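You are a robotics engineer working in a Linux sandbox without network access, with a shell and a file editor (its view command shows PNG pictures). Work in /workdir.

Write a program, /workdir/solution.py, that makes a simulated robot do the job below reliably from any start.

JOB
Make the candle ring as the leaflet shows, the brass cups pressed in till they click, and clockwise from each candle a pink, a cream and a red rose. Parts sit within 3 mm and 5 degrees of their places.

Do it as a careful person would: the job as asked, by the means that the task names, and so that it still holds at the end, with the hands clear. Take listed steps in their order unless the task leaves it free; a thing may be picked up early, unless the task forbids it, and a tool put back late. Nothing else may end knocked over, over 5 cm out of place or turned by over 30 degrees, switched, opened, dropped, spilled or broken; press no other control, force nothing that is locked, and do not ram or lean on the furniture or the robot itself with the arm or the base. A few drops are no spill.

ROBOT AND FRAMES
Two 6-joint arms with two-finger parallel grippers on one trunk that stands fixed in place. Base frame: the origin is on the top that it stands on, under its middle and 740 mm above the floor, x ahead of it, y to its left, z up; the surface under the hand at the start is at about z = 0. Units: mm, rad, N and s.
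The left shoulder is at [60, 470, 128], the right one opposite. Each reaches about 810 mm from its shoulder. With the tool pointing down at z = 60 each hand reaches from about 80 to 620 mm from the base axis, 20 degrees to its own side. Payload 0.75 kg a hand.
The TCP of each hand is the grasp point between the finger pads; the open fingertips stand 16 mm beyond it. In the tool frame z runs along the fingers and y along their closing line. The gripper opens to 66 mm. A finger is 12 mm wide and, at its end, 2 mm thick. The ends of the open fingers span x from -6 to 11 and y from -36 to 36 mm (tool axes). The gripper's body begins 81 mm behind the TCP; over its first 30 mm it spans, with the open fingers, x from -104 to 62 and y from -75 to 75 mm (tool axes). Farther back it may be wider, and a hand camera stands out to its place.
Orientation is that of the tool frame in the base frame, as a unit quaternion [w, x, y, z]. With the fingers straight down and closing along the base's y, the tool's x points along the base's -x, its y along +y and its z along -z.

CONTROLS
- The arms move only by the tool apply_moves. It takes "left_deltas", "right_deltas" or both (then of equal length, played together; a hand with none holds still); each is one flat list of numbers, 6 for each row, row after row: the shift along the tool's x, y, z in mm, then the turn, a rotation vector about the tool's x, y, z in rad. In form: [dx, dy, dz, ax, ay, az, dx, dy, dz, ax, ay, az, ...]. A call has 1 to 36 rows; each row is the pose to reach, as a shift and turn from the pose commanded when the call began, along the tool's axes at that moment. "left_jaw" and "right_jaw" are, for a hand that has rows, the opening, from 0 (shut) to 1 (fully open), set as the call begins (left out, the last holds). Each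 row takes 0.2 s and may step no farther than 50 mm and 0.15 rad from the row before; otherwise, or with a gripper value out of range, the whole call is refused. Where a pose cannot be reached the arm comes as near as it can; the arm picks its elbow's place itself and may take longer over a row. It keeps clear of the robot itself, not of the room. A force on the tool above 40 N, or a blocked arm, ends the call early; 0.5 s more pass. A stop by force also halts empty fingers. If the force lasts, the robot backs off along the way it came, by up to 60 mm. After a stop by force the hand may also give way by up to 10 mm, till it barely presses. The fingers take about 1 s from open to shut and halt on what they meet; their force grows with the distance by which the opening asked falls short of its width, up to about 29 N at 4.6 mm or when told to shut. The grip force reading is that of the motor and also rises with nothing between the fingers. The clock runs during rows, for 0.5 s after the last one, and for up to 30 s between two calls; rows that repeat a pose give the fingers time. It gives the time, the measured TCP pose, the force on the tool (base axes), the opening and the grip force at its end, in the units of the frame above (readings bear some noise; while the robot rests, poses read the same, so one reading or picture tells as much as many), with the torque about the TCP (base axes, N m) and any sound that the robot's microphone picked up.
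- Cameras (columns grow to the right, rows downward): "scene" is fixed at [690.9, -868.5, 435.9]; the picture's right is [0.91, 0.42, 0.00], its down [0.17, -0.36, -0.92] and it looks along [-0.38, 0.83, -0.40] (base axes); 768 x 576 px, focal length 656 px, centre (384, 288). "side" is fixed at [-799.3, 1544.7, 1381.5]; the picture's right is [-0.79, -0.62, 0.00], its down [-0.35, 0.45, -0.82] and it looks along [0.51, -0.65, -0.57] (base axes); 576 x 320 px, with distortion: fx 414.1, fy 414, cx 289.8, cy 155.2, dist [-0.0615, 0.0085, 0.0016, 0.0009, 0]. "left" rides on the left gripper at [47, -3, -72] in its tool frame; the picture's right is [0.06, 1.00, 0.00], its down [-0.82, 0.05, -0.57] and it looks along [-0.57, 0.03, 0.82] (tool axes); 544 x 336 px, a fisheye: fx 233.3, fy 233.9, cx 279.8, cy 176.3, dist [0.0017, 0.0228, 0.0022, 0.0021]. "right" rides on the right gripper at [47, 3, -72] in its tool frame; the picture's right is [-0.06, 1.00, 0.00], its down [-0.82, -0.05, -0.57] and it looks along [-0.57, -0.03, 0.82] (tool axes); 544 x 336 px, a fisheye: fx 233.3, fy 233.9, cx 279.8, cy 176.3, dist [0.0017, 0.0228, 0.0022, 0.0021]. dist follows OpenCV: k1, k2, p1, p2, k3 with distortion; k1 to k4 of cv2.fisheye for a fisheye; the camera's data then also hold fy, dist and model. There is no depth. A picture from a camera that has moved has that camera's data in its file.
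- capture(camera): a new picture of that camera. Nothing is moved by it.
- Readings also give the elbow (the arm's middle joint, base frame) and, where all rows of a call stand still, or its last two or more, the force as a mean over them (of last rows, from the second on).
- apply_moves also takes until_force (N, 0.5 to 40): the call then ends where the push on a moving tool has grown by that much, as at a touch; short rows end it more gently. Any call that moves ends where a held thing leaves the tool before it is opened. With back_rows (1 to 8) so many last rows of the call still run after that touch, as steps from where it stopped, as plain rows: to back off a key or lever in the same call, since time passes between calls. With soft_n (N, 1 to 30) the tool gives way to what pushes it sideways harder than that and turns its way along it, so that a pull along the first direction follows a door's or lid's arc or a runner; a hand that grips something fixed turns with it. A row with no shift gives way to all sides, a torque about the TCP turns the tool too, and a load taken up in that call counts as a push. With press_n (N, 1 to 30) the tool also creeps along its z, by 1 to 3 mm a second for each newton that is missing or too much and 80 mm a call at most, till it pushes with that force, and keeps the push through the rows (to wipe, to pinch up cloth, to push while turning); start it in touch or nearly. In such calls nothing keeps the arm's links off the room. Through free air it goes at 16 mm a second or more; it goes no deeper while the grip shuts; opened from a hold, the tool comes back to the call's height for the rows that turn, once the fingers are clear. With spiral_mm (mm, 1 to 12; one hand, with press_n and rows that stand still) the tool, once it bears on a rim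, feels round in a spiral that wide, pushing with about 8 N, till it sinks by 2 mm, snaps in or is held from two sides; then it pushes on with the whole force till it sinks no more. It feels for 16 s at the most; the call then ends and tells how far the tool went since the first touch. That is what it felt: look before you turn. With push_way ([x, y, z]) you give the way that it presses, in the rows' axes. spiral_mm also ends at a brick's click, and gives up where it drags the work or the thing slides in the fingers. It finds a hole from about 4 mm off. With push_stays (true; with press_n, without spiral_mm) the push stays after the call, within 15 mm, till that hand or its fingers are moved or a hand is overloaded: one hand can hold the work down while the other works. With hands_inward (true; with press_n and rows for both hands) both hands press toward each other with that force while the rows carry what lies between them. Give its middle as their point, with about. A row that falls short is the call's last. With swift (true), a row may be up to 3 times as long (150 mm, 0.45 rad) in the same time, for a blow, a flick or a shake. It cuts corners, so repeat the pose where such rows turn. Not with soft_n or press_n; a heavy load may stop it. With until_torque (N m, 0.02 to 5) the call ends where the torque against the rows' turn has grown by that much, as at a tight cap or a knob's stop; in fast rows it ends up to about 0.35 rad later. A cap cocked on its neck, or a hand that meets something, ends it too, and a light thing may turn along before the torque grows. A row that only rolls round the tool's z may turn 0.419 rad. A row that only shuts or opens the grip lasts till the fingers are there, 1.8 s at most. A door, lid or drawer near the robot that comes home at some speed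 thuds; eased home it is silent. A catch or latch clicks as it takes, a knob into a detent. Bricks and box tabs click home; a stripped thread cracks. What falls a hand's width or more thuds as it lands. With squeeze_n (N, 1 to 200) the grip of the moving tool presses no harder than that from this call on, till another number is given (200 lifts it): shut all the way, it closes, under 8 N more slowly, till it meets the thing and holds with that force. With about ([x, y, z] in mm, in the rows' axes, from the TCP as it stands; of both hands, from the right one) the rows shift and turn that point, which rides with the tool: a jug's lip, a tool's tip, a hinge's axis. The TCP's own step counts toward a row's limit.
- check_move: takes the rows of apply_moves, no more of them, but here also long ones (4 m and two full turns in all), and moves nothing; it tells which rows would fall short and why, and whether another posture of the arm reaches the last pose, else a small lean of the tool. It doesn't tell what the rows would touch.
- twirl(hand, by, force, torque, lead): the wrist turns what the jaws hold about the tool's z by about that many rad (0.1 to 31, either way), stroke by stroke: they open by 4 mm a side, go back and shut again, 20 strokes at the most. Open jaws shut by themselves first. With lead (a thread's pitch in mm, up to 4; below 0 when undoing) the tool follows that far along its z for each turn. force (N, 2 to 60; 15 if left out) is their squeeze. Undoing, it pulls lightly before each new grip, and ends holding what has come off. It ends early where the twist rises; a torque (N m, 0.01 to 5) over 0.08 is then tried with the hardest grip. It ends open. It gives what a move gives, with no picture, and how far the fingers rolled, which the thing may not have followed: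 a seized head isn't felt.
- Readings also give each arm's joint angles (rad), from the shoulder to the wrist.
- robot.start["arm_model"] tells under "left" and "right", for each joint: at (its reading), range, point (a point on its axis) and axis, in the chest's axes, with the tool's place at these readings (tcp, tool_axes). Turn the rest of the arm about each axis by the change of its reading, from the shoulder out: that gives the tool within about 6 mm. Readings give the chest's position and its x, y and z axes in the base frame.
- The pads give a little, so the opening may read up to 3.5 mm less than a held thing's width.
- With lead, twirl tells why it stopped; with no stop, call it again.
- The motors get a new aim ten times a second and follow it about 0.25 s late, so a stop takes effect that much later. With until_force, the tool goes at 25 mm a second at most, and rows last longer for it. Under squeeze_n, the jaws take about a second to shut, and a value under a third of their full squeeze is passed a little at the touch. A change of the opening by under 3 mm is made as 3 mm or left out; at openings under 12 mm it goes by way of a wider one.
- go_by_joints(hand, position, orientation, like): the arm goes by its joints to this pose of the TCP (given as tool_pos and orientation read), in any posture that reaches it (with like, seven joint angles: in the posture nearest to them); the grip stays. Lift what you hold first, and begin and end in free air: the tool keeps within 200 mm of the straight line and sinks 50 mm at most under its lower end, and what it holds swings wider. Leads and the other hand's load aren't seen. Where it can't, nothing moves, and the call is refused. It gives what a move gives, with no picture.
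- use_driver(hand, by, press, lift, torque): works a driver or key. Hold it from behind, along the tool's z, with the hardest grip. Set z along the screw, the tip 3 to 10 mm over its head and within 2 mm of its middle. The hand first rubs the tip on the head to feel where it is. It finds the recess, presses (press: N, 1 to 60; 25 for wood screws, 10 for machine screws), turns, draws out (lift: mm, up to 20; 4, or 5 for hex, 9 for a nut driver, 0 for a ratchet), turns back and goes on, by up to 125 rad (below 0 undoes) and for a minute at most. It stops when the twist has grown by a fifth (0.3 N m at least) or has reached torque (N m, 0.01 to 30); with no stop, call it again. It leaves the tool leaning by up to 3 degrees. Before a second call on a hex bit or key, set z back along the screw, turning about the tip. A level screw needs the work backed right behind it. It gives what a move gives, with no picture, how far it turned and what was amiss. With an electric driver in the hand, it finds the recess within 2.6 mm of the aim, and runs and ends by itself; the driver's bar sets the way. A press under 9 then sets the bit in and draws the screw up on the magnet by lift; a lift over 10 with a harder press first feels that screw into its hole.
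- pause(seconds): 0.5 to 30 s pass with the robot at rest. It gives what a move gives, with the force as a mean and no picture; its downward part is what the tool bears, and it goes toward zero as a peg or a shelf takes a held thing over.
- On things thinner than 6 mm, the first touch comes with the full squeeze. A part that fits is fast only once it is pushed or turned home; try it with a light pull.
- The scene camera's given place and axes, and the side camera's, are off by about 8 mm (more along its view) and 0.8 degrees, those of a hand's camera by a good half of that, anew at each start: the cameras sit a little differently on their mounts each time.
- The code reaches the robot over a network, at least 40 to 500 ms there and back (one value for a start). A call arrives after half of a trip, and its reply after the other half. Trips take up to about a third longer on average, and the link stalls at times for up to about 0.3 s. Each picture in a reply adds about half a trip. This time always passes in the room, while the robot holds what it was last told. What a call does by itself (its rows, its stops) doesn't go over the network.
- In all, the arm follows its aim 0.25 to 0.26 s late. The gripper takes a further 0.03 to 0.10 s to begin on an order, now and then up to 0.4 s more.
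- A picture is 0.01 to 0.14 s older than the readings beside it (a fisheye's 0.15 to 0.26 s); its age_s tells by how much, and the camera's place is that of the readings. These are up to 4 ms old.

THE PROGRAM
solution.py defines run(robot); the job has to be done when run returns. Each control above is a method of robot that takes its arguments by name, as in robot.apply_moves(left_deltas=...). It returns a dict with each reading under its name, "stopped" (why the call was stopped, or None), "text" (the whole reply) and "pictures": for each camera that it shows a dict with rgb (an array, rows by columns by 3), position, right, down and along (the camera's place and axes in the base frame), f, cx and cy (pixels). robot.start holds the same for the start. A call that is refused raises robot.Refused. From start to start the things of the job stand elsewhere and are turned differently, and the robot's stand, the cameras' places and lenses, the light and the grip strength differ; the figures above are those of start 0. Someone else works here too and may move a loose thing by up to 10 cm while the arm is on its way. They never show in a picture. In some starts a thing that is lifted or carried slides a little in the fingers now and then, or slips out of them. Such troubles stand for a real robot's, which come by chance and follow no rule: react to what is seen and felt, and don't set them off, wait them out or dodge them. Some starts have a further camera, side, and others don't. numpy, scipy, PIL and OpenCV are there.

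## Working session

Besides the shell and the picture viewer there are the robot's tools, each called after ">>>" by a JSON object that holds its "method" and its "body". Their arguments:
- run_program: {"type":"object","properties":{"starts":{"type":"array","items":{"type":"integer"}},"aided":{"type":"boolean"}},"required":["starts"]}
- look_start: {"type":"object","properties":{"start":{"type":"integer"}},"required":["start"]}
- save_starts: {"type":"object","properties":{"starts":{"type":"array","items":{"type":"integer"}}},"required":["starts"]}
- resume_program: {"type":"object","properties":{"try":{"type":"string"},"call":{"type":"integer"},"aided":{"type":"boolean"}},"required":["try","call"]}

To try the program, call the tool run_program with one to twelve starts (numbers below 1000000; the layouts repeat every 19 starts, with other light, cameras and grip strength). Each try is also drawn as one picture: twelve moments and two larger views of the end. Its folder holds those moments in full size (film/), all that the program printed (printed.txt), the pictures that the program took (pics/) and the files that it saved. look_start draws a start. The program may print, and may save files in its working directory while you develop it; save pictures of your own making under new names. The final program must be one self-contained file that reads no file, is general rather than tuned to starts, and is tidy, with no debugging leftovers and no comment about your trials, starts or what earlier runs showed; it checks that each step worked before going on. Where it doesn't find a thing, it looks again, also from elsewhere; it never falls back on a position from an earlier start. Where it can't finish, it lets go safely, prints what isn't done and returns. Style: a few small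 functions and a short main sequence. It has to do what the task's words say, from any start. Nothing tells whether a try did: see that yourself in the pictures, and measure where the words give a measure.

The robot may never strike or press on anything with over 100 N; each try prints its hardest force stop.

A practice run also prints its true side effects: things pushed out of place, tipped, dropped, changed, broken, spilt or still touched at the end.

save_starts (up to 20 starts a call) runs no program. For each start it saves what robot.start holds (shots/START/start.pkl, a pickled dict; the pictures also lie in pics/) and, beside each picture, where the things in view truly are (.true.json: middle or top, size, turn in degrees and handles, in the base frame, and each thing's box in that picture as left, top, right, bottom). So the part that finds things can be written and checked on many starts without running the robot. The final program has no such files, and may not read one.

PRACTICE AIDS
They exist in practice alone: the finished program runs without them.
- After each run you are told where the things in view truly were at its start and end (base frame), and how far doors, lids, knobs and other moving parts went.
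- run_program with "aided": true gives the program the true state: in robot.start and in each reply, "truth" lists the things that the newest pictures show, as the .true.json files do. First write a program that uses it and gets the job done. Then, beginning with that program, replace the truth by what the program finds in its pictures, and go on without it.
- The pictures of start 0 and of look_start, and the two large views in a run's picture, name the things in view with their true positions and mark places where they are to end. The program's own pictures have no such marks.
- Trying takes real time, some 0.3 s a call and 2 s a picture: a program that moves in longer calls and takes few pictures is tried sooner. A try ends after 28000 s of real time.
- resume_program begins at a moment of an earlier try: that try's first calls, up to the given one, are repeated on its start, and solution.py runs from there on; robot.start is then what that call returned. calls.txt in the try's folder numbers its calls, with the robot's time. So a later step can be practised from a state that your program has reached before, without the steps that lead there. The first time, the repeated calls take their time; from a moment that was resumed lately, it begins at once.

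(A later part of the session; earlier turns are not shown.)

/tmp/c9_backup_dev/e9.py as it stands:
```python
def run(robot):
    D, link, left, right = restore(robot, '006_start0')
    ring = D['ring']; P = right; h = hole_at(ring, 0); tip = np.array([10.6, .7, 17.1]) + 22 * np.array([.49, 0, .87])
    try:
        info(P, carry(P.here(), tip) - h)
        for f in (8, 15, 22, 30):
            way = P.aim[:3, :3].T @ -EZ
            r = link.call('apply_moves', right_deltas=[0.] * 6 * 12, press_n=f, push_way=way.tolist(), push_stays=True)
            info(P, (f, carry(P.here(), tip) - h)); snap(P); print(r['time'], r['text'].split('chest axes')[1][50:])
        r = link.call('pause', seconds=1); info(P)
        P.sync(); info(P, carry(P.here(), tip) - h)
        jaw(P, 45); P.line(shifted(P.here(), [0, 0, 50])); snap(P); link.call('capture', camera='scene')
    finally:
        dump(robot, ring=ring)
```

```bash
cd /workdir/dev; cat m6_bench.py m3z_kinds.py
```

```text
# Keeping track of the table

# Survey poses of the left hand (x, y, z, turn, tilt); the right hand takes their mirror images.
VIEWPOINTS = [(300, 160, 260, -2.2, .3), (170, 50, 250, -1.9, -.2), (320, 40, 190, -1.2, .1), (400, 0, 200, -1.0, .45),
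              (250, 110, 260, -1.2, .1), (330, 120, 230, -.7, -.1), (190, 90, 220, -.5, -.4), (200, 70, 220, .7, -.3),
              (450, 240, 190, .7, -.3), (480, 190, 200, 1.2, -.5), (210, 170, 200, .5, -.5), (220, 250, 190, -1.0, -.4),
              (260, 60, 200, -2.0, -.1), (180, 160, 190, -2.4, 0), (240, 450, 200, -1.8, -.4), (380, 440, 220, -1.8, -.4),
              (460, 420, 200, -1.5, -.4), (320, 410, 280, -2.7, -.5), (230, 480, 250, -1.7, -.6), (390, 420, 300, .8, -.1)]
ROBOT = [solid(spot(0, 0), 0, 200, 54)] + [solid(spot(58, y), 0, *size) for y in (470, -470) for size in ((170, 70), (86, 95, (25, 17)))]
TURNS = np.arange(24) * np.pi / 12


class Bench:
    """The arms, and what is known of the things before them."""

    def __init__(self, robot):
        link = Link(robot)
        self.arms = left, right = Arm(link, "left"), Arm(link, "right")
        left.other, right.other = right, left
        self.ring, self.loose, self.placed, self.failures, self.misses = None, [], [], [], []
        self.furniture = [solid(spot(0, 0), 0, 125, 3000), solid(pose(rot(EY * .5), [500, 190, 0]), 0, 350, 0, (3, 300))]
        self.doubt = np.eye(2 * len(ERROR_SPREAD))
        self.random = np.random.default_rng(1)

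    def seat(self, kind, hole):
        return Record(kind=kind, T=along(hole_at(self.ring, hole) + EZ * kind.seat, -EZ), score=1)

    def room(self, arm, floor=45, but=None, other_at=None):
        parts = self.loose + [self.seat(*step) for step in self.placed]
        solids = [shape for part in parts if part is not but for shape in bulk(part)]
        if self.ring is not None:
            solids.append(solid(spot(*self.ring), 0, RING_TOP, 26, hollow=94))
        return Room([solid(spot(0, 0), -200, floor, 3000), *ROBOT, *self.furniture, *solids], arm.other, other_at)

    def go(self, arm, T, jaw=None):
        self.room(arm, other_at=()).travel(arm, T, jaw)

    def park(self, arm):
        T = tool([290, 400 * SIDE[arm.side], 270])
        if norm(delta(arm.here(), T)[:3]) > 30:
            self.go(arm, T)

    def look_at(self, arm, p, way, slant, distance=150, other_at=()):
        """A picture of the point from a free place, at about this slant from the vertical, along or against the way."""
        room, options = self.room(arm, other_at=other_at), []
        for turn, zenith, far in product(TURNS, slant + np.array([0, -.2, .15, -.45]), distance + np.array([0, 40, 90])):
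            sight = heading(turn) * np.sin(zenith) - EZ * np.cos(zenith)
            T = tool(p - sight * far, turn, zenith - .35) @ pose(np.eye(3), -arm.mount[:3, 3])
            free = min(room.distance(p - sight * np.arange(45, far, 15)[:, None]).min(), 12)
            worth = 2 * free + 20 * abs(heading(turn) @ way) - 25 * abs(zenith - slant) - far / 12 + self.random.random()
            options.append(Record(poses=[T], gap=66, worth=worth - norm(T[:3, 3] - shoulder(arm.side)) / 100, enough=25))
        best = room.choose(arm, options)
        if best.room < 8:
            raise Trouble("no place to look from")
        self.go(arm, best.poses[0], jaw=66)
        return arm.look()

    def survey(self, shake=0):
        """Look at the whole table with both hands, and find everything on it."""
        views = []
        for arm in self.arms:
            self.park(arm.other)
            s, room = SIDE[arm.side], self.room(arm, 125, other_at=())
            for x, y, z, turn, tilt in VIEWPOINTS + self.random.normal(size=(len(VIEWPOINTS), 5)) * [12, 12, 0, .15, .05] * shake:
                T = tool([x, y * s, z], turn * s, tilt)
                if room.choose(arm, [Record(poses=[T], gap=66, worth=0, enough=20)]).room > 8:
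                    room.travel(arm, T, jaw=66)
                    views.append(arm.look())
            self.park(arm)
            balance(arm, views)
        if not (self.fit_ring(views, *find_empty_ring(views)) if self.ring is None else self.track_ring(views)):
            raise Trouble("the ring is not to be seen")
        self.take_stock(views)

    def take_stock(self, views):
        rack = solid(find_plate(views, "white", RACK, 45), 0, RACK[2], 0, RACK[:2])
        block, leaflet = find_plate(views, "wood", BLOCK, 90), find_plate(views, "white", LEAFLET, 45, Room([rack]))
        self.furniture = [solid(block, 0, BLOCK[2], 0, BLOCK[:2]), rack, solid(spot(leaflet[0, 3] + 395, 0), 0, 900, 0, (200, 2000)),
                          solid(leaflet @ motion([-21, 0, 0, 0, .52, 0]) @ spot(50, 0), 0, 330, 0, (53, 215))]
        taken, self.loose = [middle(self.seat(*step)) for step in self.placed], []
        for part in find_parts(views, block, self.missing(CANDLE), Room(ROBOT + self.furniture[1:])):
            sure = part.score > .8 and middle(part)[0] < BY_THE_WALL
            if all(norm(middle(part) - p) > 28 for p in taken) and (sure or part.score > .3 and self.missing(part.kind) > 0):
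                self.loose.append(part)
        note("loose", *[f"{part.kind.name} {middle(part).round()} {part.score:.2f};" for part in self.loose])

    def missing(self, kind):
        return 3 - sum(placed is kind for placed, _ in self.placed) - sum(part.kind is kind for part in self.loose)

    def misses_at(self, part):
        return sum(norm(middle(part) - p) < 25 for p in self.misses)

    def kinds_at(self, hole):
        return [kind for kind, k in self.placed if k == hole]

    def landmark(self, view, p, hole):
        """Where the picture shows this hole, by its rim or its cup."""
        if norm(view.T[:3, 3] - p) > 340 or unit(view.T[:3, 3] - p)[2] < .45:
            return None
        if not self.kinds_at(hole):
            return rim_centre(view, p)
        if CUP in self.kinds_at(hole):
            brass = turned((-28, 13.5), (-26.5, 13.6), (-15 * (COLLAR in self.kinds_at(hole)), 13.1))
            T, agree, _ = fit_outline([view], [piece("brass", brass)], along(p, -EZ), [5, 5, .01, .001, .001, .001], (5, 3, 2, 1.5))
            return T[:3, 3] if agree > .45 else None

    def search_ring(self, views):
        """The ring's rough pose, from the pattern of its holes and of the parts in them."""
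        points = grid(self.ring, 250, 2, RING_TOP)
        moss, light = vote(views, ["green", "light"], points)
        kernel = annulus(5, 7) - np.pad(annulus(0, 3.5), 4)
        empty, dark = np.maximum(cv2.filter2D(moss, -1, kernel), 0), ramp(cv2.filter2D(light, -1, kernel), -.3, .1)
        images = [empty * (1 - dark if hole % 4 else dark) for hole in range(12)]
        for kind, hole in self.placed:
            if kind.spike:
                images[hole] = cv2.filter2D(vote(views, [kind.colour], points + EZ * (kind.seat + 22))[0], -1, annulus(0, 6))
        best = (0, self.ring)
        for turn in self.ring[2] + np.arange(-105, 105) * .03:
            steps = np.round(hole_at([0, 0, turn], np.arange(12)) / 2).astype(int)
            score = sum(np.roll(image, (y, -x), (0, 1)) for image, (x, y, _) in zip(images, steps)) - .1 * abs(turn - self.ring[2])
            best = max(best, (score.max(), np.r_[points.reshape(-1, 3)[score.argmax(), :2], turn]), key=lambda found: found[0])
        return best[1]

    def fit_ring(self, views, ring, marks, least=2):
        """Take over the ring's pose and the arms' errors that suit the marks, if enough of them agree."""
        if len(marks) < least:
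            return False
        ring, errors, doubt, misses = adjust(self.arms, self.doubt, ring, marks)
        note("   ring", least, "".join("%x" % hole for _, hole, _ in marks[:16]), self.ring is not None and (ring - self.ring) * [1, 1, 100], "miss", misses[:16].round(1))
        if np.mean(misses < 2) < .6 or len({hole for (_, hole, _), miss in zip(marks, misses) if miss < 2}) < least:
            return False
        self.ring, self.doubt = ring, doubt
        self.arms[0].error, self.arms[1].error = errors
        for view in views:
            view.arm.locate(view)
        return True

    def marks(self, views, ring):
        return [(view, hole, p) for view in views for hole in range(12) if (p := self.landmark(view, hole_at(ring, hole), hole)) is not None]

    def track_ring(self, views, hole=None):
        """Follow the ring, which lies loose; tells whether two of its holes, or the one that matters, were seen."""
        marks = self.marks(views, self.ring)
        return (self.fit_ring(views, self.ring, marks, 2 - any(k == hole for _, k, _ in marks))
                or self.fit_ring(views, ring := self.search_ring(views), self.marks(views, ring), 3))

    def overview(self, arm):
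        """Two pictures of the whole ring, which is found anew in them."""
        views = [self.look_at(arm, np.r_[self.ring[:2], RING_TOP], way, .3, 230) for way in (EX, EY)]
        if not self.track_ring(views):
            raise Trouble("the ring is not to be seen")
        return views


# The parts

# A part's frame has its origin in the middle of the body's base; its z points down when the part is in place.
# pieces: what the pictures show of it. bulk: cylinders (from, to, radius) round it.
# play: how far it may be from where it was seen lying, along and about its axes.
# hold: how far behind the base it is gripped. pads: where that point may lie in the fingers.
# stem: where, before the base, the other hand holds it while the grip is changed.
# skews: how far the closing line may be turned from square. ends: other grips (hold, radius), just to move it.
# rests: pitches at which it may be laid down; a collar that is set on edge tips upright.
# way_in: stations (height over the entry, ahead, shift, lean) that lead a close fit in edge first.
# entry, release, seat: the base's height over the ring where it starts to go in, is let go and comes to rest.
def rose(name, colour, step):
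    head = turned((-40, 15), (-30, 18), (-16, 19), (-8, 16), (-3, 11), (0, 5))
    return Record(name=name + " rose", colour=colour, step=step, length=42, radius=20.5, spike=42,
                  pieces=[piece(colour, head, 1.5), piece("stem", turned((8, 3), (41, 2.4), (42, 1.7)))],
                  bulk=[(-42, -9, 20.5), (-9, 0, 13), (0, 42, 3)], play=[6, 6, 6, .2, .2, .1],
                  skews=(0, .5, -.5, .9, -.9), ends=[(-24, 3)], rests=(1.85, 1.57, 2.3),
                  hold=22, pads=(4, 10), squeeze=6, stem=24, way_in=STRAIGHT, entry=42, release=25, seat=16)


STRAIGHT = [(3, 0, 0, 0), (-10, 0, 0, 0)]
OVER_CUP = [(9, 1.2, 4, .35), (2, 1.2, 4, .35), (1.5, 1.2, -1.5, .35), (-1, 1.2, -2, .3), (-3.5, 1.2, -1.5, .2), (-7, 1.2, -.7, .1), (-11, .6, 0, 0)]
INTO_CUP = [(6, .5, -2.2, .25), (0, .5, -2.2, .25), (-2.5, .5, 0, .25), (-4.5, .5, 1, .2), (-7.5, .5, .7, .1), (-11, 0, 0, 0)]
UPRIGHT = [4, 4, .3, .01, .01, .01]
LEAF = [[34, -1, -4.8], [27.7, -4.2, -4.6], [21, -4.4, -4.3], [16, -2, -4], [16, 3, -3.7], [17.9, 9.8, -3.4], [25.9, 11.3, -3.7], [30.4, 6.4, -4.2]]
WALL = np.array([[r * np.cos(a), r * np.sin(a), z] for a, r, z in product((0, np.pi / 8), (14.2, 16.7), (0, -16))])
RED, CREAM, PINK = rose("red", "rosy", 3), rose("cream", "cream", 2), rose("pink", "rosy", 1)
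CUP = Record(name="cup", colour="brass", step=0, length=28, radius=13, spike=22,
             pieces=[piece("brass", turned((-28, 13.5), (-26.5, 13.6), (0, 13))), piece("brass", turned((0, 3.5), (18, 3.5), (22, 2)))],
             bulk=[(-28, 0, 13), (0, 22, 4)], play=[6, 6, 6, .2, .2, .1],
             skews=(0,), ends=[(-14, 4)], rests=(1.57, 1.87, 2.2),
             hold=17, pads=(7, 10, 12.5), squeeze=200, stem=14, way_in=STRAIGHT, entry=22, release=6, seat=0)
COLLAR = Record(name="collar", colour="leaf", step=0, length=16, radius=16.5, spike=0,
                pieces=[piece("leaf", np.array([body @ rot(EZ * k * np.pi / 4) for body in (LEAF, WALL, WALL @ rot(EZ * np.pi / 8)) for k in range(8)]), .4)],
                bulk=[(-16, 0, 16.5), (-6, -2, 34)], play=[6, 6, 3, .04, .04, .1],
                skews=(0,), ends=[(-2, 16.5)], rests=np.pi + np.array([0, .3, -.3, .6, -.6, 1.35, -1.35, 1.6, -1.6]),
                hold=13, pads=(11,), squeeze=16, stem=None, way_in=OVER_CUP, entry=28, release=4, seat=0)
CANDLE = Record(name="candle", colour="wax", step=0, length=110, radius=10, spike=0,
                pieces=[piece("wax", turned((-109, 3), (-100.5, 10), (0, 10)), span=z) for z in ((-110, 1), (-1, 1), (-110, -98))],
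                bulk=[(-110, 25, 10)], play=[4, 4, 8, .06, .06, .01],
                skews=(0,), ends=[], rests=(np.pi, 1.57),
                hold=75, pads=(4, 8), squeeze=12, stem=-15, way_in=INTO_CUP, entry=28, release=8, seat=5)
STEPS = [(kind, hole + kind.step) for kind in (CUP, COLLAR, RED, CREAM, PINK, CANDLE) for hole in (0, 4, 8)]
```

```bash
cd /workdir/dev; cat m2_ring.py m3_fit.py m4_room.py
```

```text
# The ring

HOLE_CIRCLE, RING_TOP = 95.0, 36.0


def hole_at(ring, k):
    """Hole k of a ring (x, y, turn), counted clockwise from a cup's hole."""
    a = ring[2] - np.asarray(k) * np.pi / 6
    return np.stack([ring[0] + HOLE_CIRCLE * np.cos(a), ring[1] + HOLE_CIRCLE * np.sin(a), RING_TOP + 0 * a], -1)


def mossness(rgb):
    r, g, b = np.moveaxis(rgb.astype(np.float32), -1, 0)
    return ramp((g - b) / (g + b + 12), .2, .4) * ramp((g - r) / (g + r + 12), 0, .05)


def annulus(inner, outer):
    n = int(outer) + 1
    d = np.hypot(*np.mgrid[-n:n + 1, -n:n + 1])
    kernel = ((d >= inner) & (d <= outer)).astype(np.float32)
    return kernel / kernel.sum()


def spots_in_moss(view, centre, half):
    points = grid(centre, half, 1.0, RING_TOP)
    moss = view.sample(mossness(view.rgb), points)
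    score = cv2.filter2D(moss, -1, annulus(10, 14)) - cv2.filter2D(moss, -1, annulus(0, 7))
    return points[(score > .6) & (score == ndimage.maximum_filter(score, 15))]


def rim_centre(view, p):
    """Middle of the hole's rim near p, or None."""
    green = view.rgb[..., 1].astype(np.float32) - view.rgb[..., 2]
    a = np.arange(40) * np.pi / 20
    spokes, radii = np.c_[np.cos(a), np.sin(a), 0 * a], np.arange(4.5, 11.3, .1)
    terms = np.c_[spokes[:, :2], np.ones(40), np.cos(2 * a), np.sin(2 * a)]
    for _ in range(3):
        S = view.sample(green, p + spokes[:, None] * radii[None, :, None])
        low, ends = np.median(S[:, :10]), S[:, -14:].mean(1)
        contrast = np.median(ends) - low
        seen = ends > low + .45 * contrast
        if contrast < 10 or seen.sum() < 20:
            return None
        edge = radii[0] + .1 * (1 - ramp(S, low + .25 * contrast, low + .75 * contrast)).sum(1)
        weight = seen * 1.0
        for _ in range(4):
            fit = np.linalg.lstsq(terms * weight[:, None], edge * weight, rcond=None)[0]
            miss = edge - terms @ fit
            weight = seen / np.sqrt(1 + (miss / .3) ** 2)
        p = p + [fit[0], fit[1], 0]
    return p if (seen & (abs(miss) < .6)).sum() >= 32 and 6.5 < fit[2] < 9.5 else None


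def sight_empty_ring(view):
    """Rough ring pose and the hole middles that one picture shows."""
    holes = [rim_centre(view, p) for p in spots_in_moss(view, (350, 0), 300)]
    holes = np.array([p for p in holes if p is not None])
    if len(holes) < 5:
        return None
    fit = least_squares(lambda c: norm(holes[:, :2] - c, axis=1) - HOLE_CIRCLE, holes[:, :2].mean(0), loss="cauchy", f_scale=3)
    holes = holes[abs(fit.fun) < 9]
    rim = holes[:, None] + np.array([[6, 0, 0], [0, 6, 0], [-6, 0, 0], [0, -6, 0]])
    dark = view.sample(view.rgb, rim)[..., 0].mean(1) < 1.1 * view.sample(view.rgb, 2 * rim - holes[:, None])[..., 0].mean(1)
    if len(holes) < 5 or not dark.any():
        return None
    angles = np.arctan2(*(holes[:, :2] - fit.x).T[::-1])
    return np.r_[fit.x, np.angle(np.exp(3j * angles[dark]).sum()) / 3], holes


def find_empty_ring(views):
    """The ring's rough pose and the marks (view, hole, where it shows) of its holes."""
    sights = [(view, *found) for view in views if (found := sight_empty_ring(view))]
    if min(sum(view.arm.side == side for view, _, _ in sights) for side in SIDE) < 4:
        raise Trouble("the ring is not to be seen")
    ring = np.median([rough for _, rough, _ in sights], axis=0)
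    ring[2] = np.angle(sum(np.exp(3j * rough[2]) for _, rough, _ in sights)) / 3
    marks = []
    for view, rough, holes in sights:
        rough[2] += np.round((ring[2] - rough[2]) * 1.5 / np.pi) * np.pi / 1.5
        marks += [(view, norm(p - hole_at(rough, np.arange(12)), axis=1).argmin(), p) for p in holes]
    return ring, marks


def adjust(arms, doubt, ring, marks):
    """Fit the ring's pose and both arms' errors, known with the covariance doubt, to the marks.

    Gives the new pose, errors and covariance, and by how many mm each mark is missed.
    """
    views = list(dict.fromkeys(view for view, _, _ in marks))
    holes = [np.array([hole for seen, hole, _ in marks if seen is view]) for view in views]
    pixels = np.array([view.pixels(p) for view, _, p in marks])
    scale = np.array([[norm(view.T[:3, 3] - p) / view.f[0]] for view, _, p in marks])
    noise = np.hypot(.3 * scale, [[.25 if hole % 4 else .5] for _, hole, _ in marks])
    known, leeway = np.array([arm.error for arm in arms]), np.linalg.cholesky(doubt)

    def unpack(x):
        return ring + x[:3] * [8, 8, .08], known + (leeway @ x[3:]).reshape(2, -1) * ERROR_SPREAD

    def misses(x):
        where, errors = unpack(x)
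        cameras = [view.arm.poses(view, errors[arms.index(view.arm)])[1] for view in views]
        return (np.concatenate([view.pixels(hole_at(where, k), T) for view, k, T in zip(views, holes, cameras)]) - pixels) * scale

    def costs(x):
        off = (misses(x) / noise).ravel()
        return np.r_[off / (1 + off ** 2 / 4) ** .25, x]

    fit = least_squares(costs, np.zeros(3 + known.size), method="lm")
    return *unpack(fit.x), leeway @ inv(fit.jac.T @ fit.jac)[3:, 3:] @ leeway.T, norm(misses(fit.x), axis=1)


# Fitting shapes to pictures

def turned(*profile):
    """Surface points of a body of revolution about z, from (z, radius) pairs."""
    return np.concatenate([heading(np.arange(32) * np.pi / 16) * r + EZ * z for z, r in profile])


def piece(colour, points, rough=0, span=(-np.inf, np.inf)):
    """Something that pictures show of a part: how rough its outline is, and between which z that counts."""
    return Record(colour=colour, points=points, rough=rough, span=span)


def outline(eye, points, spacing=1.5):
    """Points along the outline of a convex body seen from eye, and their outward normals."""
    d = points - eye
    w = unit(d.mean(0))
    u = unit(np.cross(w, [.3, .5, .1]))
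    flat = d @ np.c_[u, np.cross(w, u)] * (norm(d.mean(0)) / (d @ w))[:, None]
    a = cv2.convexHull(flat.astype(np.float32), returnPoints=False)[:, 0]
    b = np.roll(a, -1)
    ends = np.r_[0, np.cumsum(norm(flat[b] - flat[a], axis=1))]
    at = np.interp(np.arange(0, ends[-1], spacing), ends, np.arange(len(ends)))
    a, b = a[at.astype(int)], b[at.astype(int)]
    normals = np.cross(d[b], d[a])
    return points[a] + (points[b] - points[a]) * (at % 1)[:, None], normals / (norm(normals, axis=1)[:, None] + 1e-9)


def silhouette(eye, bodies):
    """The outline of one or more convex bodies, without the stretches that another of them covers."""
    outlines = [outline(eye, points) for points in bodies.reshape(-1, *bodies.shape[-2:])]
    X, N = map(np.concatenate, zip(*outlines))
    free = np.all([((X + N - eye) @ normals.T).max(1) > 0 for _, normals in outlines], axis=0)
    return X[free], N[free]


def find_edges(view, maps, points, normals, reach, wax):
    """Along each normal: where the first map falls, how clearly, and whether the second lets it be seen.

    Wax has no colour, and may be a little lighter or darker than what lies behind it, but its edges are sharp and straight.
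    """
    step = max(.25, reach / 16)
    width = max(3, int(max(.75 if wax else 1.5, norm(points.mean(0) - view.T[:3, 3]) / 130) / step))
    s = np.arange(-int(reach / step) - 2 * width, int(reach / step) + 2 * width + 1) * step
    values, seen, _ = np.moveaxis(view.sample(maps, points[:, None] + normals[:, None] * s[None, :, None]), -1, 0).copy()
    fall = cv2.filter2D(values, -1, np.r_[np.ones(width), 0, -np.ones(width)][None] / width)
    window = np.ones((1, 2 * width + 1))
    seen = cv2.erode(seen, window)
    if wax:
        fall = abs(ndimage.gaussian_filter1d(fall, 1.5, axis=0, mode="wrap"))
        fall = 3 * cv2.morphologyEx(fall, cv2.MORPH_TOPHAT, window) * view.sample(maps, points - 5 * normals)[:, 2:]
    fall, s = (seen * fall)[:, 2 * width:-2 * width], s[2 * width:-2 * width]
    best = (fall * np.exp(-(s / reach) ** 2)).argmax(1)
    near = (abs(s - s[best][:, None]) < width * step) * np.maximum(fall, 0) ** 2
    return (near * s).sum(1) / (near.sum(1) + 1e-9), ramp(fall.max(1), .2, .6), seen[:, seen.shape[1] // 2]


def fit_outline(views, pieces, T, spread, reaches=(8, 5, 3, 2, 1.5, 1.5)):
    """Move a body's pose T till its outlines lie on the pictures' edges; spread is how far it may be off.

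    Also gives, for each picture and piece, the share of the outline that agrees and the share that is in sight.
    """
    start, count = T, len(views) * len(pieces)
    hold = np.diag(np.r_[spread, [.04] * count] ** -2.0)
    maps = {(view, name): view.maps(name, SIGHT.get(name, "scene"), "plain") for view in views for name in {p.colour for p in pieces}}
    for reach in reaches:
        marks = []
        for swell, (view, p) in zip(np.eye(count), product(views, pieces)):
            X, N = silhouette(view.T[:3, 3], carry(T, p.points))
            edges = find_edges(view, maps[view, p.colour], X, N, reach + p.rough, p.colour == "wax")
            x, n = carry(inv(T), X), N @ T[:3, :3]
            marks.append(np.c_[n, np.cross(x, n), np.outer(((x - x.mean(0)) * n).sum(1), swell), np.transpose(edges),
                               np.hypot(p.rough, norm(X - view.T[:3, 3], axis=1) / 400)][np.digitize(x[:, 2], p.span) == 1])
        J, (shift, clear, seen, noise) = np.concatenate(marks)[:, :-4], np.concatenate(marks)[:, -4:].T
        step = np.zeros(6 + count)
        for _ in range(6):
            weight = clear / noise ** 2 / 8 / (1 + ((shift - J @ step) / (noise + reach / 6)) ** 2) ** 2
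            step = np.linalg.solve((J.T * weight) @ J + hold, (J.T * weight) @ shift + hold[:, :6] @ delta(T, start))
        T = T @ motion(step[:6])
    agree = clear * (abs(shift - J @ step) < np.minimum(2.5 * noise, 3))
    shares = [part.sum(0) / max(len(part), 1) for part in np.split(np.c_[agree, seen], np.cumsum([len(m) for m in marks])[:-1])]
    return T, *np.transpose(shares).reshape(2, len(views), -1)


# Keeping clear of things

def solid(T, low, high, radius=0, half=(0, 0), hollow=0):
    """A box, cylinder or ring that reaches from low to high along the z of T."""
    return inv(T @ motion([0, 0, (low + high) / 2, 0, 0, 0])), (*half, (high - low) / 2, hollow, radius)


def bulk(part):
    return [solid(part.T, *size) for size in part.kind.bulk]


def hand_balls(gap):
    """The gripper as balls (x, y, z, radius) in the tool frame."""
    balls = []
    for z, wide, thick in [(15, 4.5, 1), (11, 5, 2), (6, 5.5, 3.5), (0, 7, 5), (-10, 10, 7.5), (-22, 13, 10), (-40, 15, 14), (-58, 10, 15)]:
        balls += [(2.5 + x * wide, s * (gap / 2 + thick), z, thick) for x in (-1, 0, 1) for s in (-1, 1)]
    balls += [(2, y, -84, 22) for y in range(-60, 61, 20)]
    balls += [(x, y, z, 24) for x, z in [(-68, -122), (-98, -112), (-88, -140), (-30, -112)] for y in (-9, 9)]
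    return np.array(balls + [(52, 0, -82, 16), (33, 0, -90, 16), (-8, 0, -120, 33), (0, 0, -160, 40), (0, 0, -200, 42)], float)


def arm_balls(arm, joints, gap, load=None):
    """Balls round the hand, its load and the arm's links, for each set of joint angles."""
    hand, t = hand_balls(gap), np.linspace(0, 1, 8)[1:-1, None]
    for low, high, radius in load.kind.bulk if load else ():
        hand = np.r_[hand, [(*carry(load.T, EZ * z), radius) for z in np.arange(low, high, 14) + min(7, (high - low) / 2)]]
    balls = []
    for q in joints:
        _, _, (base, elbow, wrist) = chain(arm.side, q)
        links = np.r_[base + (elbow - base) * t[3:], [elbow], elbow + (wrist - elbow) * t]
        balls.append(np.r_[np.c_[carry(arm.true_pose(q), hand[:, :3]), hand[:, 3]], np.c_[links, np.full(len(links), 38)]])
    return np.array(balls)


class Room:
    """What an arm keeps clear of: solids, and with poses the other arm too, where it is and at those poses."""

    def __init__(self, solids, other=None, poses=None):
        self.frames, self.sizes = map(np.array, zip(*solids))
        self.balls = np.array([[0, 0, -999, 0]])
        if poses is not None:
            joints = [other.joints(), *map(other.joints_for, poses)]
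            self.balls = np.concatenate(arm_balls(other, joints, other.gap(), other.held))

    def distance(self, points):
        flat = points.reshape(-1, 3)
        x, y, z = abs(self.frames[:, :3, :3] @ flat.T + self.frames[:, :3, 3:]).swapaxes(0, 1)
        hx, hy, hz, hollow, radius = self.sizes.T[..., None]
        across, up = abs(np.hypot(np.maximum(x - hx, 0), np.maximum(y - hy, 0)) - hollow) - radius, z - hz
        solids = np.where((across > 0) & (up > 0), np.hypot(across, up), np.maximum(across, up)).min(0)
        return np.minimum(solids, (cdist(flat, self.balls[:, :3]) - self.balls[:, 3]).min(1)).reshape(points.shape[:-1])

    def clearance(self, arm, joints, gap, load=None):
        balls = arm_balls(arm, joints, gap, load)
        return self.distance(balls[..., :3]) - balls[..., 3]

    def choose(self, arm, options):
        """The best option (poses, gap, worth, enough) in reach; its clearance counts up to enough."""
        best = Record(merit=-np.inf, room=-np.inf, strain=0)
        for option in sorted(options, key=lambda option: -option.worth - option.enough):
            if option.worth + option.enough <= best.merit:
                break
            if within_limits(ik(arm.side, option.poses[0])) and within_limits(*(joints := [*map(arm.joints_for, option.poses)])):
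                option.arm, option.room = arm, min(self.clearance(arm, joints, option.gap).min(), option.enough)
                option.strain = 15 * max(.75 - min(q[2] for q in joints), 0)
                option.merit = option.worth - option.strain + option.room + 2 * min(option.room - 2, 0)
                best = max(best, option, key=lambda option: option.merit)
        return best

    def travel(self, arm, T, jaw=None):
        """Go to the pose T by a way that touches nothing."""
        start, end = arm.joints(), arm.joints_for(T)
        gap = max(arm.gap(), jaw or 0)
        ends = self.clearance(arm, [start, end], gap, arm.held)
        best, random = (-np.inf, None), np.random.default_rng(0)
        for k in range(300):
            lift = np.array([0, -1, .3, 0, 0, 0]) * (.1 + k % 80 * .008)
            vias = [start + (end - start) * s + lift + random.normal(size=6) * (k % 120) * .004 for s in [(), (.5,), (0, 1), (0,), (1,)][k % 5]]
            stops = [*(np.clip(via, JOINT_LOW, JOINT_HIGH) for via in vias), end]
            path = np.concatenate([np.linspace(a, b, int(abs(b - a).max() / .06) + 3) for a, b in zip([start, *stops], stops)])
            wanted = np.minimum(*(room + 20 * norm(path - q, axis=1)[:, None] for room, q in zip(ends, (start, end)))) - 2
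            spare = (self.clearance(arm, path, gap, arm.held) - np.minimum(wanted, 18)).min()
            best = max(best, (spare, stops), key=lambda way: way[0])
            if best[0] >= -k / 30:
                break
        if k > 30: note("   travel", arm.side, ends.min(1), k, best[0])
        if best[0] < -15:
            raise Trouble(f"no free way for the {arm.side} arm")
        arm.swing(*best[1], jaw=jaw)
        if norm(delta(T, arm.here())[:3]) > 30:
            raise Trouble(f"the {arm.side} arm fell short")
```

```bash
cd /workdir/dev; cat m5_see.py; cat build.py mk.sh x_slip2.py e9.py; ls /workdir /workdir/runs 2>/dev/null | head -80
```

```text
# Finding things on the table

TABLE, BY_THE_WALL = np.array([(-70, -640), (790, 620)]), 700
RACK, BLOCK, LEAFLET = (100, 100, 25), (57, 97, 28), (20, 215, 4)


def balance(arm, views):
    """Learn a camera's colour cast and exposure from the table, and where its open fingers stand."""
    pictures = np.array([view.rgb for view in views if view.arm is arm])
    table = pictures[:, :200:4, 60:480:4].reshape(-1, 3).astype(float)
    fair = table[(table.min(1) > 50) & (table.max(1) < 250)]
    arm.tint, arm.level = np.median(fair / fair[:, 1:2], axis=0), np.percentile(table[:, 1], 75)
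    arm.trust = .25 if arm.level > 250 else 1.0
    dark = np.sort(pictures[..., 1], axis=0)[-2] < .7 * arm.level
    arm.fingers = cv2.dilate(dark.astype(np.float32), np.ones((5, 5)))


def vote(views, names, points, hidden_by=None):
    """For each name and point, the share of the views that show that thing there."""
    flat = points.reshape(-1, 3)
    sums = np.zeros((len(flat), len(names) + 1), np.float32)
    for view in views:
        distance = cdist(flat, view.T[None, :3, 3])
        seen = view.maps("scene") * (view.maps("not " + hidden_by) if hidden_by else 1) * view.arm.trust
        image, near = np.dstack([view.maps(*names) * seen, seen]), np.flatnonzero(distance < 560)
        for first in range(0, len(near), 50000):
            some = near[first:first + 50000]
            sums[some] += view.sample(image, flat[some]) * ramp(distance[some], 620, 200) ** 2
    return (sums[:, :-1] / (sums[:, -1:] + .1)).T.reshape(len(names), *points.shape[:-1])


def lattice(low, high, step):
    return np.stack(np.meshgrid(*[np.arange(a, b + 1e-3, step, np.float32) for a, b in zip(low, high)], indexing="ij"), -1)


def ball_mean(volume, step, inner, outer):
    n = int(outer / step)
    d = norm(lattice([-n] * 3, [n] * 3, 1), axis=-1) * step
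    kernel = ((d >= inner) & (d <= outer)).astype(np.float32)
    return fftconvolve(np.pad(volume, n, "edge"), kernel / kernel.sum(), "valid")


def peaks(score, least, apart):
    found = np.argwhere((score > least) & (score == ndimage.maximum_filter(score, apart)))
    return sorted(map(tuple, found), key=lambda at: -score[at])


def directions(count):
    """Unit vectors spread evenly, from straight down to straight up."""
    up = np.linspace(-1, 1, count)[:, None]
    return heading(np.arange(count) * 2.39996) * np.sqrt(1 - up ** 2) + EZ * up


def best_views(views, p, count=6):
    """The nearest pictures that show the point."""
    def worth(view):
        return view.sample(view.maps("scene"), p + turned((0, 25))).mean() * view.arm.trust / norm(view.T[:3, 3] - p)

    near = sorted(views, key=lambda view: norm(view.T[:3, 3] - p))[:24]
    return sorted(near, key=worth, reverse=True)[:count]


def fit_part(views, kind, guesses, spread):
    """The best of the guessed poses, fitted to the pictures, with how well it agrees."""
    parts = []
    for guess in guesses:
        T, agree, seen = fit_outline(views, kind.pieces, guess, spread)
        sunk = -min(carry(T, p.points)[..., 2].min() for p in kind.pieces)
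        score = (agree.sum(0) / (seen.sum(0) + .3)).mean() - .05 * max(sunk - 3, 0)
        parts.append(Record(kind=kind, T=T, score=score - .15 * (T[2, 2] > .8) - .02 * len(parts),
                            agree=agree.sum(1) / (seen.sum(1) + .1), shown=agree[:, 0] / (seen[:, 0] + .1)))
        if parts[-1].score > .7 and kind is not CANDLE:
            break
    return max(parts, key=lambda part: part.score)


def spike_directions(views, kind, centre):
    """The likeliest ways in which the stem or spike stands out from a part's body."""
    colour = "brass" if kind is CUP else "green"
    thin = vote(views, [colour], lattice(centre - 66, centre + 66, 3), kind.colour if kind.colour != colour else None)[0] ** 2
    thin = ndimage.gaussian_filter(thin, .7) - ndimage.gaussian_filter(thin, 2.5)
    up = (ways := directions(1500))[:, 2]
    line = ways[:, None] * (kind.length / 2 + np.linspace(.15, .9, 10) * kind.spike)[:, None]
    score = ndimage.map_coordinates(thin, (line.T + 66) / 3, order=1).mean(0) * (1 - .6 * np.maximum(up, 0)) + .03 * (up < -.99)
    score[line[:, -1, 2] + centre[2] < -2] = -1
    for _ in range(3):
        way = ways[score.argmax()]
        score[ways @ way > .85] = -1
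        yield way


def kind_by_colour(views, centre):
    r, g, b = sum(view.sample(view.rgb, centre + turned((-5, 8), (5, 8))).mean(0) / view.arm.tint for view in views)
    return RED if r > 3 * g else PINK if b > g else CUP if b < .6 * g else CREAM


def find_spiked(views, kinds, points, volume):
    """Roses or cups: round blobs of their colour, each with its stem or spike."""
    size, z = max(kinds[0].radius, 15), points[..., 2]
    blob = (ball_mean(volume, 5, 0, size - 3) - ball_mean(volume, 5, size + 3, size + 10)) * (z > kinds[0].radius - 4) * (z < 80)
    for at in peaks(blob, .25, 7)[:12]:
        centre = points[at]
        near = best_views(views, centre)
        if (kind := kind_by_colour(near, centre)) in kinds:
            guesses = (along(centre + way * kind.length / 2, way) for way in spike_directions(near, kind, centre))
            part = fit_part(near, kind, guesses, [8, 8, 8, .3, .3, .01])
            part.score += blob[at]
            yield part


def find_collars(views, points, volume):
    kernel = np.pad(annulus(3.4, 5.4), 3) - np.pad(annulus(0, 2), 6) / 2 - annulus(7.4, 8.5) / 2
    score = ndimage.convolve(volume, kernel[..., None], mode="nearest") * (points[..., 2] >= 0) * (points[..., 2] < 75)
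    for at in peaks(score, .3, 11)[:6]:
        near, a = best_views(views, points[at]), np.arange(96) * np.pi / 48
        tips = vote(near, ["leaf"], points[at] + np.array([[[27]], [[29]], [[31]]]) * heading(a))[0]
        turn = np.angle((tips * np.exp(8j * a)).sum()) / 8
        guesses = [along(points[at] + up * EZ * -4, -up * EZ, heading(turn + up * .07)) for up in (1, -1)]
        upright, upturned = (fit_part(near, COLLAR, [guess], [6, 6, 6, .1, .1, .1]) for guess in guesses)
        part = upright if upright.score > upturned.score + .18 else upturned
        part.score += score[at]
        yield part


def fit_candle(views, T, upright):
    """A candle near the pose T. Unless it stands upright, it may be shifted along its length and have its ends swapped."""
    swaps = [np.eye(4), motion([0, 0, -CANDLE.length, 0, np.pi, 0])][:2 if T[2, 2] > -.9 else 1]
    poses = [T @ motion([0, 0, far, 0, 0, 0]) @ swap for far in (0, 11, -11) for swap in swaps]
    return fit_part(views, CANDLE, [T], UPRIGHT) if upright else fit_part(views, CANDLE, poses, CANDLE.play)


def find_standing_candles(views, block):
    points = carry(block, lattice((-BLOCK[0], -BLOCK[1], BLOCK[2]), BLOCK, 1.0)[:, :, 0])
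    wood = vote(views, ["wood"], points)[0]
    score = cv2.filter2D(wood, -1, np.pad(annulus(0, 9), 7) * -1 + annulus(12, 16))
    for at in peaks(score, .25, 41)[:3]:
        part = fit_candle(best_views(views, points[at], 8), along(points[at] * [1, 1, 0] + EZ * 6, -EZ), True)
        part.score += score[at]
        if np.median(part.shown) > .4:
            yield part


def find_fallen_candles(views, room):
    """Candles anywhere: straight bright ridges that have one end low down, and are no edges of the room's things."""
    points, ways = lattice((0, -560, -10), (640, 560, 150), 5), directions(500)[:250]
    ridge = vote(views, ["ridge"], points)[0]
    tube = ball_mean(ridge, 5, 0, 9) - ball_mean(ridge, 5, 14, 22)
    cells = np.argwhere((tube > .12) & (abs(points[..., 2] - 55) < 50))
    cells = cells[room.distance(points[tuple(cells.T)]) > 8].T
    lines = np.array([np.sort(ndimage.map_coordinates(tube, cells[:, None] + np.outer(way, np.arange(-8, 9, 2))[..., None], order=1),
                              axis=0)[:6].mean(0) * (abs(5 * cells[2] + 50 * way[2] - 35) < 28) for way in ways])
    score, best = np.zeros(tube.shape), np.zeros(tube.shape, int)
    score[tuple(cells)], best[tuple(cells)] = lines.max(0), lines.argmax(0)
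    for at in peaks(score, .1, 7)[:24]:
        near, way = best_views(views, points[at], 8), ways[best[at]]
        part = fit_part(near, CANDLE, [along(points[at] + 55 * way, way)], [6, 6, 3, .2, .2, .01])
        if np.median(part.shown) > .45:
            part = fit_candle(near, part.T, False)
            part.score = np.median(part.shown) - .25 * (room.distance(carry(part.T, np.outer([-100, -55, -10], EZ))).min() < 8)
            if part.score > .5:
                yield part


def middle(part):
    return carry(part.T, [0, 0, -part.kind.length / 2])


def find_parts(views, block, candles, room):
    """All parts on the table, the surest first; so many candles are to be found."""
    points = lattice((*TABLE[0], -10), (*TABLE[1], 100), 5)
    *spiked, leaf = vote(views, ["brass", "rosy", "cream", "leaf"], points)
    found = [part for kinds, volume in zip(([CUP], [RED, PINK], [CREAM]), spiked) for part in find_spiked(views, kinds, points, volume)]
    found += [*find_collars(views, points, leaf), *(standing := [*find_standing_candles(views, block)])]
    found += find_fallen_candles(views, room) if len(standing) < candles else []
    parts = []
    for part in sorted(found, key=lambda part: -part.score):
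        if all(norm(middle(part) - middle(other)) > .8 * (part.kind.radius + other.kind.radius) for other in parts):
            parts.append(part)
    return parts


def find_plate(views, colour, size, leeway, beside=None):
    """Where a rectangle of this colour, half length, half width and height lies, turned by up to leeway degrees."""
    points = lattice((*TABLE[0], size[2]), (BY_THE_WALL, TABLE[1, 1], size[2]), 3)[:, :, 0]
    image = vote(views, [colour], points)[0] * (beside.distance(points) > 10 if beside else 1)
    n = int(np.hypot(*size[:2]) / 3) + 6
    offsets, best = lattice((-n, -n), (n, n), 1) * 3, (-1, None)
    for turn in np.radians(np.arange(-leeway, leeway, 1.5)):
        beyond = (abs(offsets @ rot(EZ * turn)[:2, :2]) - size[:2]).max(-1)
        inside, border = ramp(beyond, 1.5, -1.5), ramp(abs(beyond - 7), 8.5, 5.5)
        score = cv2.filter2D(image, -1, inside / inside.sum() - border / border.sum(), borderType=cv2.BORDER_REPLICATE)
        if score.max() > best[0]:
            best = score.max(), spot(*points.reshape(-1, 3)[score.argmax(), :2], turn)
    note("plate", colour, best[0])
    return best[1]
import glob, re
src = ''.join(open(f).read() for f in sorted(glob.glob('/workdir/dev/m[0-9]*_*.py')))
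src = ''.join(l for l in src.splitlines(True) if not re.search(r'\bnote\(', l))
compile(src, 's', 'exec')
open('/workdir/solution.py', 'w').write(src)
print(len(src.splitlines()), 'lines; longest', max(map(len, src.splitlines())))
cd /workdir/dev; cat m0_head.py m1_arm.py m2_ring.py m3_fit.py m3z_kinds.py m4_room.py m5_see.py m6_bench.py m7_work.py m8_main.py x_log.py $1 > ../solution.py; python -m pyflakes ../solution.py 2>/dev/null; python -c "compile(open('../solution.py').read(),'s','exec')"

DROP, TODO, RNG = [None], [], []
_send = Arm.send
def _slipping_send(self, aims, jaw=None, **o):
    if self.held and DROP[0] is not None and DROP[0] >= 0:
        DROP[0] -= 1
        if DROP[0] < 0:
            DROP[0] = None
            n = len(aims) if len(aims) < 9 else RNG[0].integers(3, len(aims))
            _send(self, aims[:n], jaw, **o)
            note('DROP', self.held.kind.name, (self.here() @ self.held.T)[:3, 3])
            gap = self.gap(); self.held = None; self.grip(gap + 14); self.grip(0)
            raise Trouble('deliberate drop')
    return _send(self, aims, jaw, **o)
Arm.send = _slipping_send
_take, _insert, _run0 = take, insert, _run
def take(bench, arm, part, plan):
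    n = len(bench.placed); DROP[0] = None
    for k, mode in TODO:
        if k == n:
            TODO.remove((k, mode)); DROP[0] = mode; break
    return _take(bench, arm, part, plan)
def insert(bench, arm, *a):
    if DROP[0] == -5: DROP[0] = 0
    return _insert(bench, arm, *a)

_take2 = take
def take(bench, arm, part, plan):
    flip = (len(bench.placed), 'flip') in TODO
    if flip: TODO.remove((len(bench.placed), 'flip')); keep = TODO[:]; TODO[:] = []
    _take2(bench, arm, part, plan)
    if flip:
        TODO[:] = keep; opts = []; spots = lattice((120, -400, 90), (520, 100, 90), 30).reshape(-1, 3)
        free = bench.room(arm, -200).distance(spots * [1, 1, .15])
        for p in RNG[0].permutation(spots[free > 55])[:25]:
            for turn, pitch in product(TURNS, (np.pi + 2.1, np.pi - 2.1)):
                T = holding(arm.held, shifted(spot(0, 0, turn) @ motion([0, 0, 0, 0, pitch, 0]) @ spot(0, 0, np.pi), p))
                opts.append(Record(poses=[T], gap=50, enough=10, worth=0))
        best = bench.room(arm, 0, other_at=()).choose(arm, opts)
        if best.room > 0:
            bench.go(arm, best.poses[0]); note('DROP', 'flip', (arm.here() @ arm.held.T)[:3, 3])
            arm.held = None; arm.grip(50); arm.grip(0)
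            raise Trouble('deliberate drop')
def check_ring(bench): pass
def _run(robot):
    RNG.append(rng := np.random.default_rng(int(robot.start['pictures']['left']['rgb'].sum())))
    del STEPS[6:]
    for k in (0, 1, 2): TODO.append((k, int(rng.choice([0, 0, 0, 1, 2, -5]))))
    TODO.extend([(4, 'flip'), (5, -5)])
    note('todo', TODO)
    _run0(robot)
from e6 import *
import ld,time,functools; ld.note=lambda *a:None
View.maps=functools.lru_cache(100)(View.maps)
def fake_lay(b,arm,plan):
    part=plan.part; arm.held=Record(kind=part.kind,T=inv(plan.poses[0])@part.T); b.loose.remove(part); got=[]
    b.park=lambda a:None
    def go(a,T,jaw=None): got.append(T); raise Trouble('ok')
    b.go=go; _c=Room.choose
    def ch(s,a,o): p=_c(s,a,o); print('      lay room %.1f'%p.room, (p.poses[0]@arm.held.T)[:3,2:].T.ravel(),'tool',p.poses[0][:3,2]); return p
    Room.choose=ch
    try: lay_aside(b,arm)
    except Trouble as t: pass
    Room.choose=_c; arm.held=None; b.loose.append(part)
for s,kind,n in ((55,CUP,None),(63,COLLAR,727),(63,COLLAR,999)):
    D=load(f'030_start{s}'); b=bench_at(D,D['snaps'][n] if n else D['end']); views=[v for i,v in D['V'].items() if not n or i<n][-40:]
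    for a in b.arms: a.other=b.arms[1-b.arms.index(a)]
    t0=time.time(); b.take_stock(views); print(s,'%.0fs'%(time.time()-t0),len(b.loose),[(p.kind.name,middle(p).round(),round(p.score,2)) for p in b.loose if p.kind is kind or middle(p)[0]>650])
    ease={a:ease_of_placing(b,a,kind,8) for a in b.arms}
    for c in [p for p in b.loose if p.kind is kind]:
        for a in b.arms:
            t0=time.time(); p=plan_grasp(b,a,c,ease[a]); print('  ',c.T[:3,2],a.side,'room %.1f merit %.1f'%(p.room,p.merit),getattr(p,'radius',0),'%.1fs'%(time.time()-t0), p.poses[0][:3,2] if p.room>-99 else '')
            if p.room>-6: fake_lay(b,a,p)
    del D
/workdir:
dev
pics
runs
shots
solution.py
start0
v

/workdir/runs:
002_start0
003_start0
003_start13
003_start9
004_start0
005_start0
005_start5
006_start0
007_start0
008_start0
009_start0
010_start0
011_start0
012_start0
013_start0
014_start1
014_start10
014_start12
014_start15
014_start16
014_start17
014_start18
014_start2
014_start3
014_start4
014_start5
014_start9
015_start0
015_start11
015_start13
015_start14
015_start6
015_start7
015_start8
016_start0
017_start0
018_start0
018_start1
019_start0
019_start1
020_start6
020_start7
021_start10
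021_start11
021_start16
021_start17
021_start18
021_start2
021_start3
021_start4
021_start5
021_start9
022_start0
022_start1
022_start2
022_start3
023_start0
023_start1
023_start2
023_start3
024_start10
024_start11
024_start14
024_start16
024_start17
024_start3
024_start5
024_start9
025_start19
```

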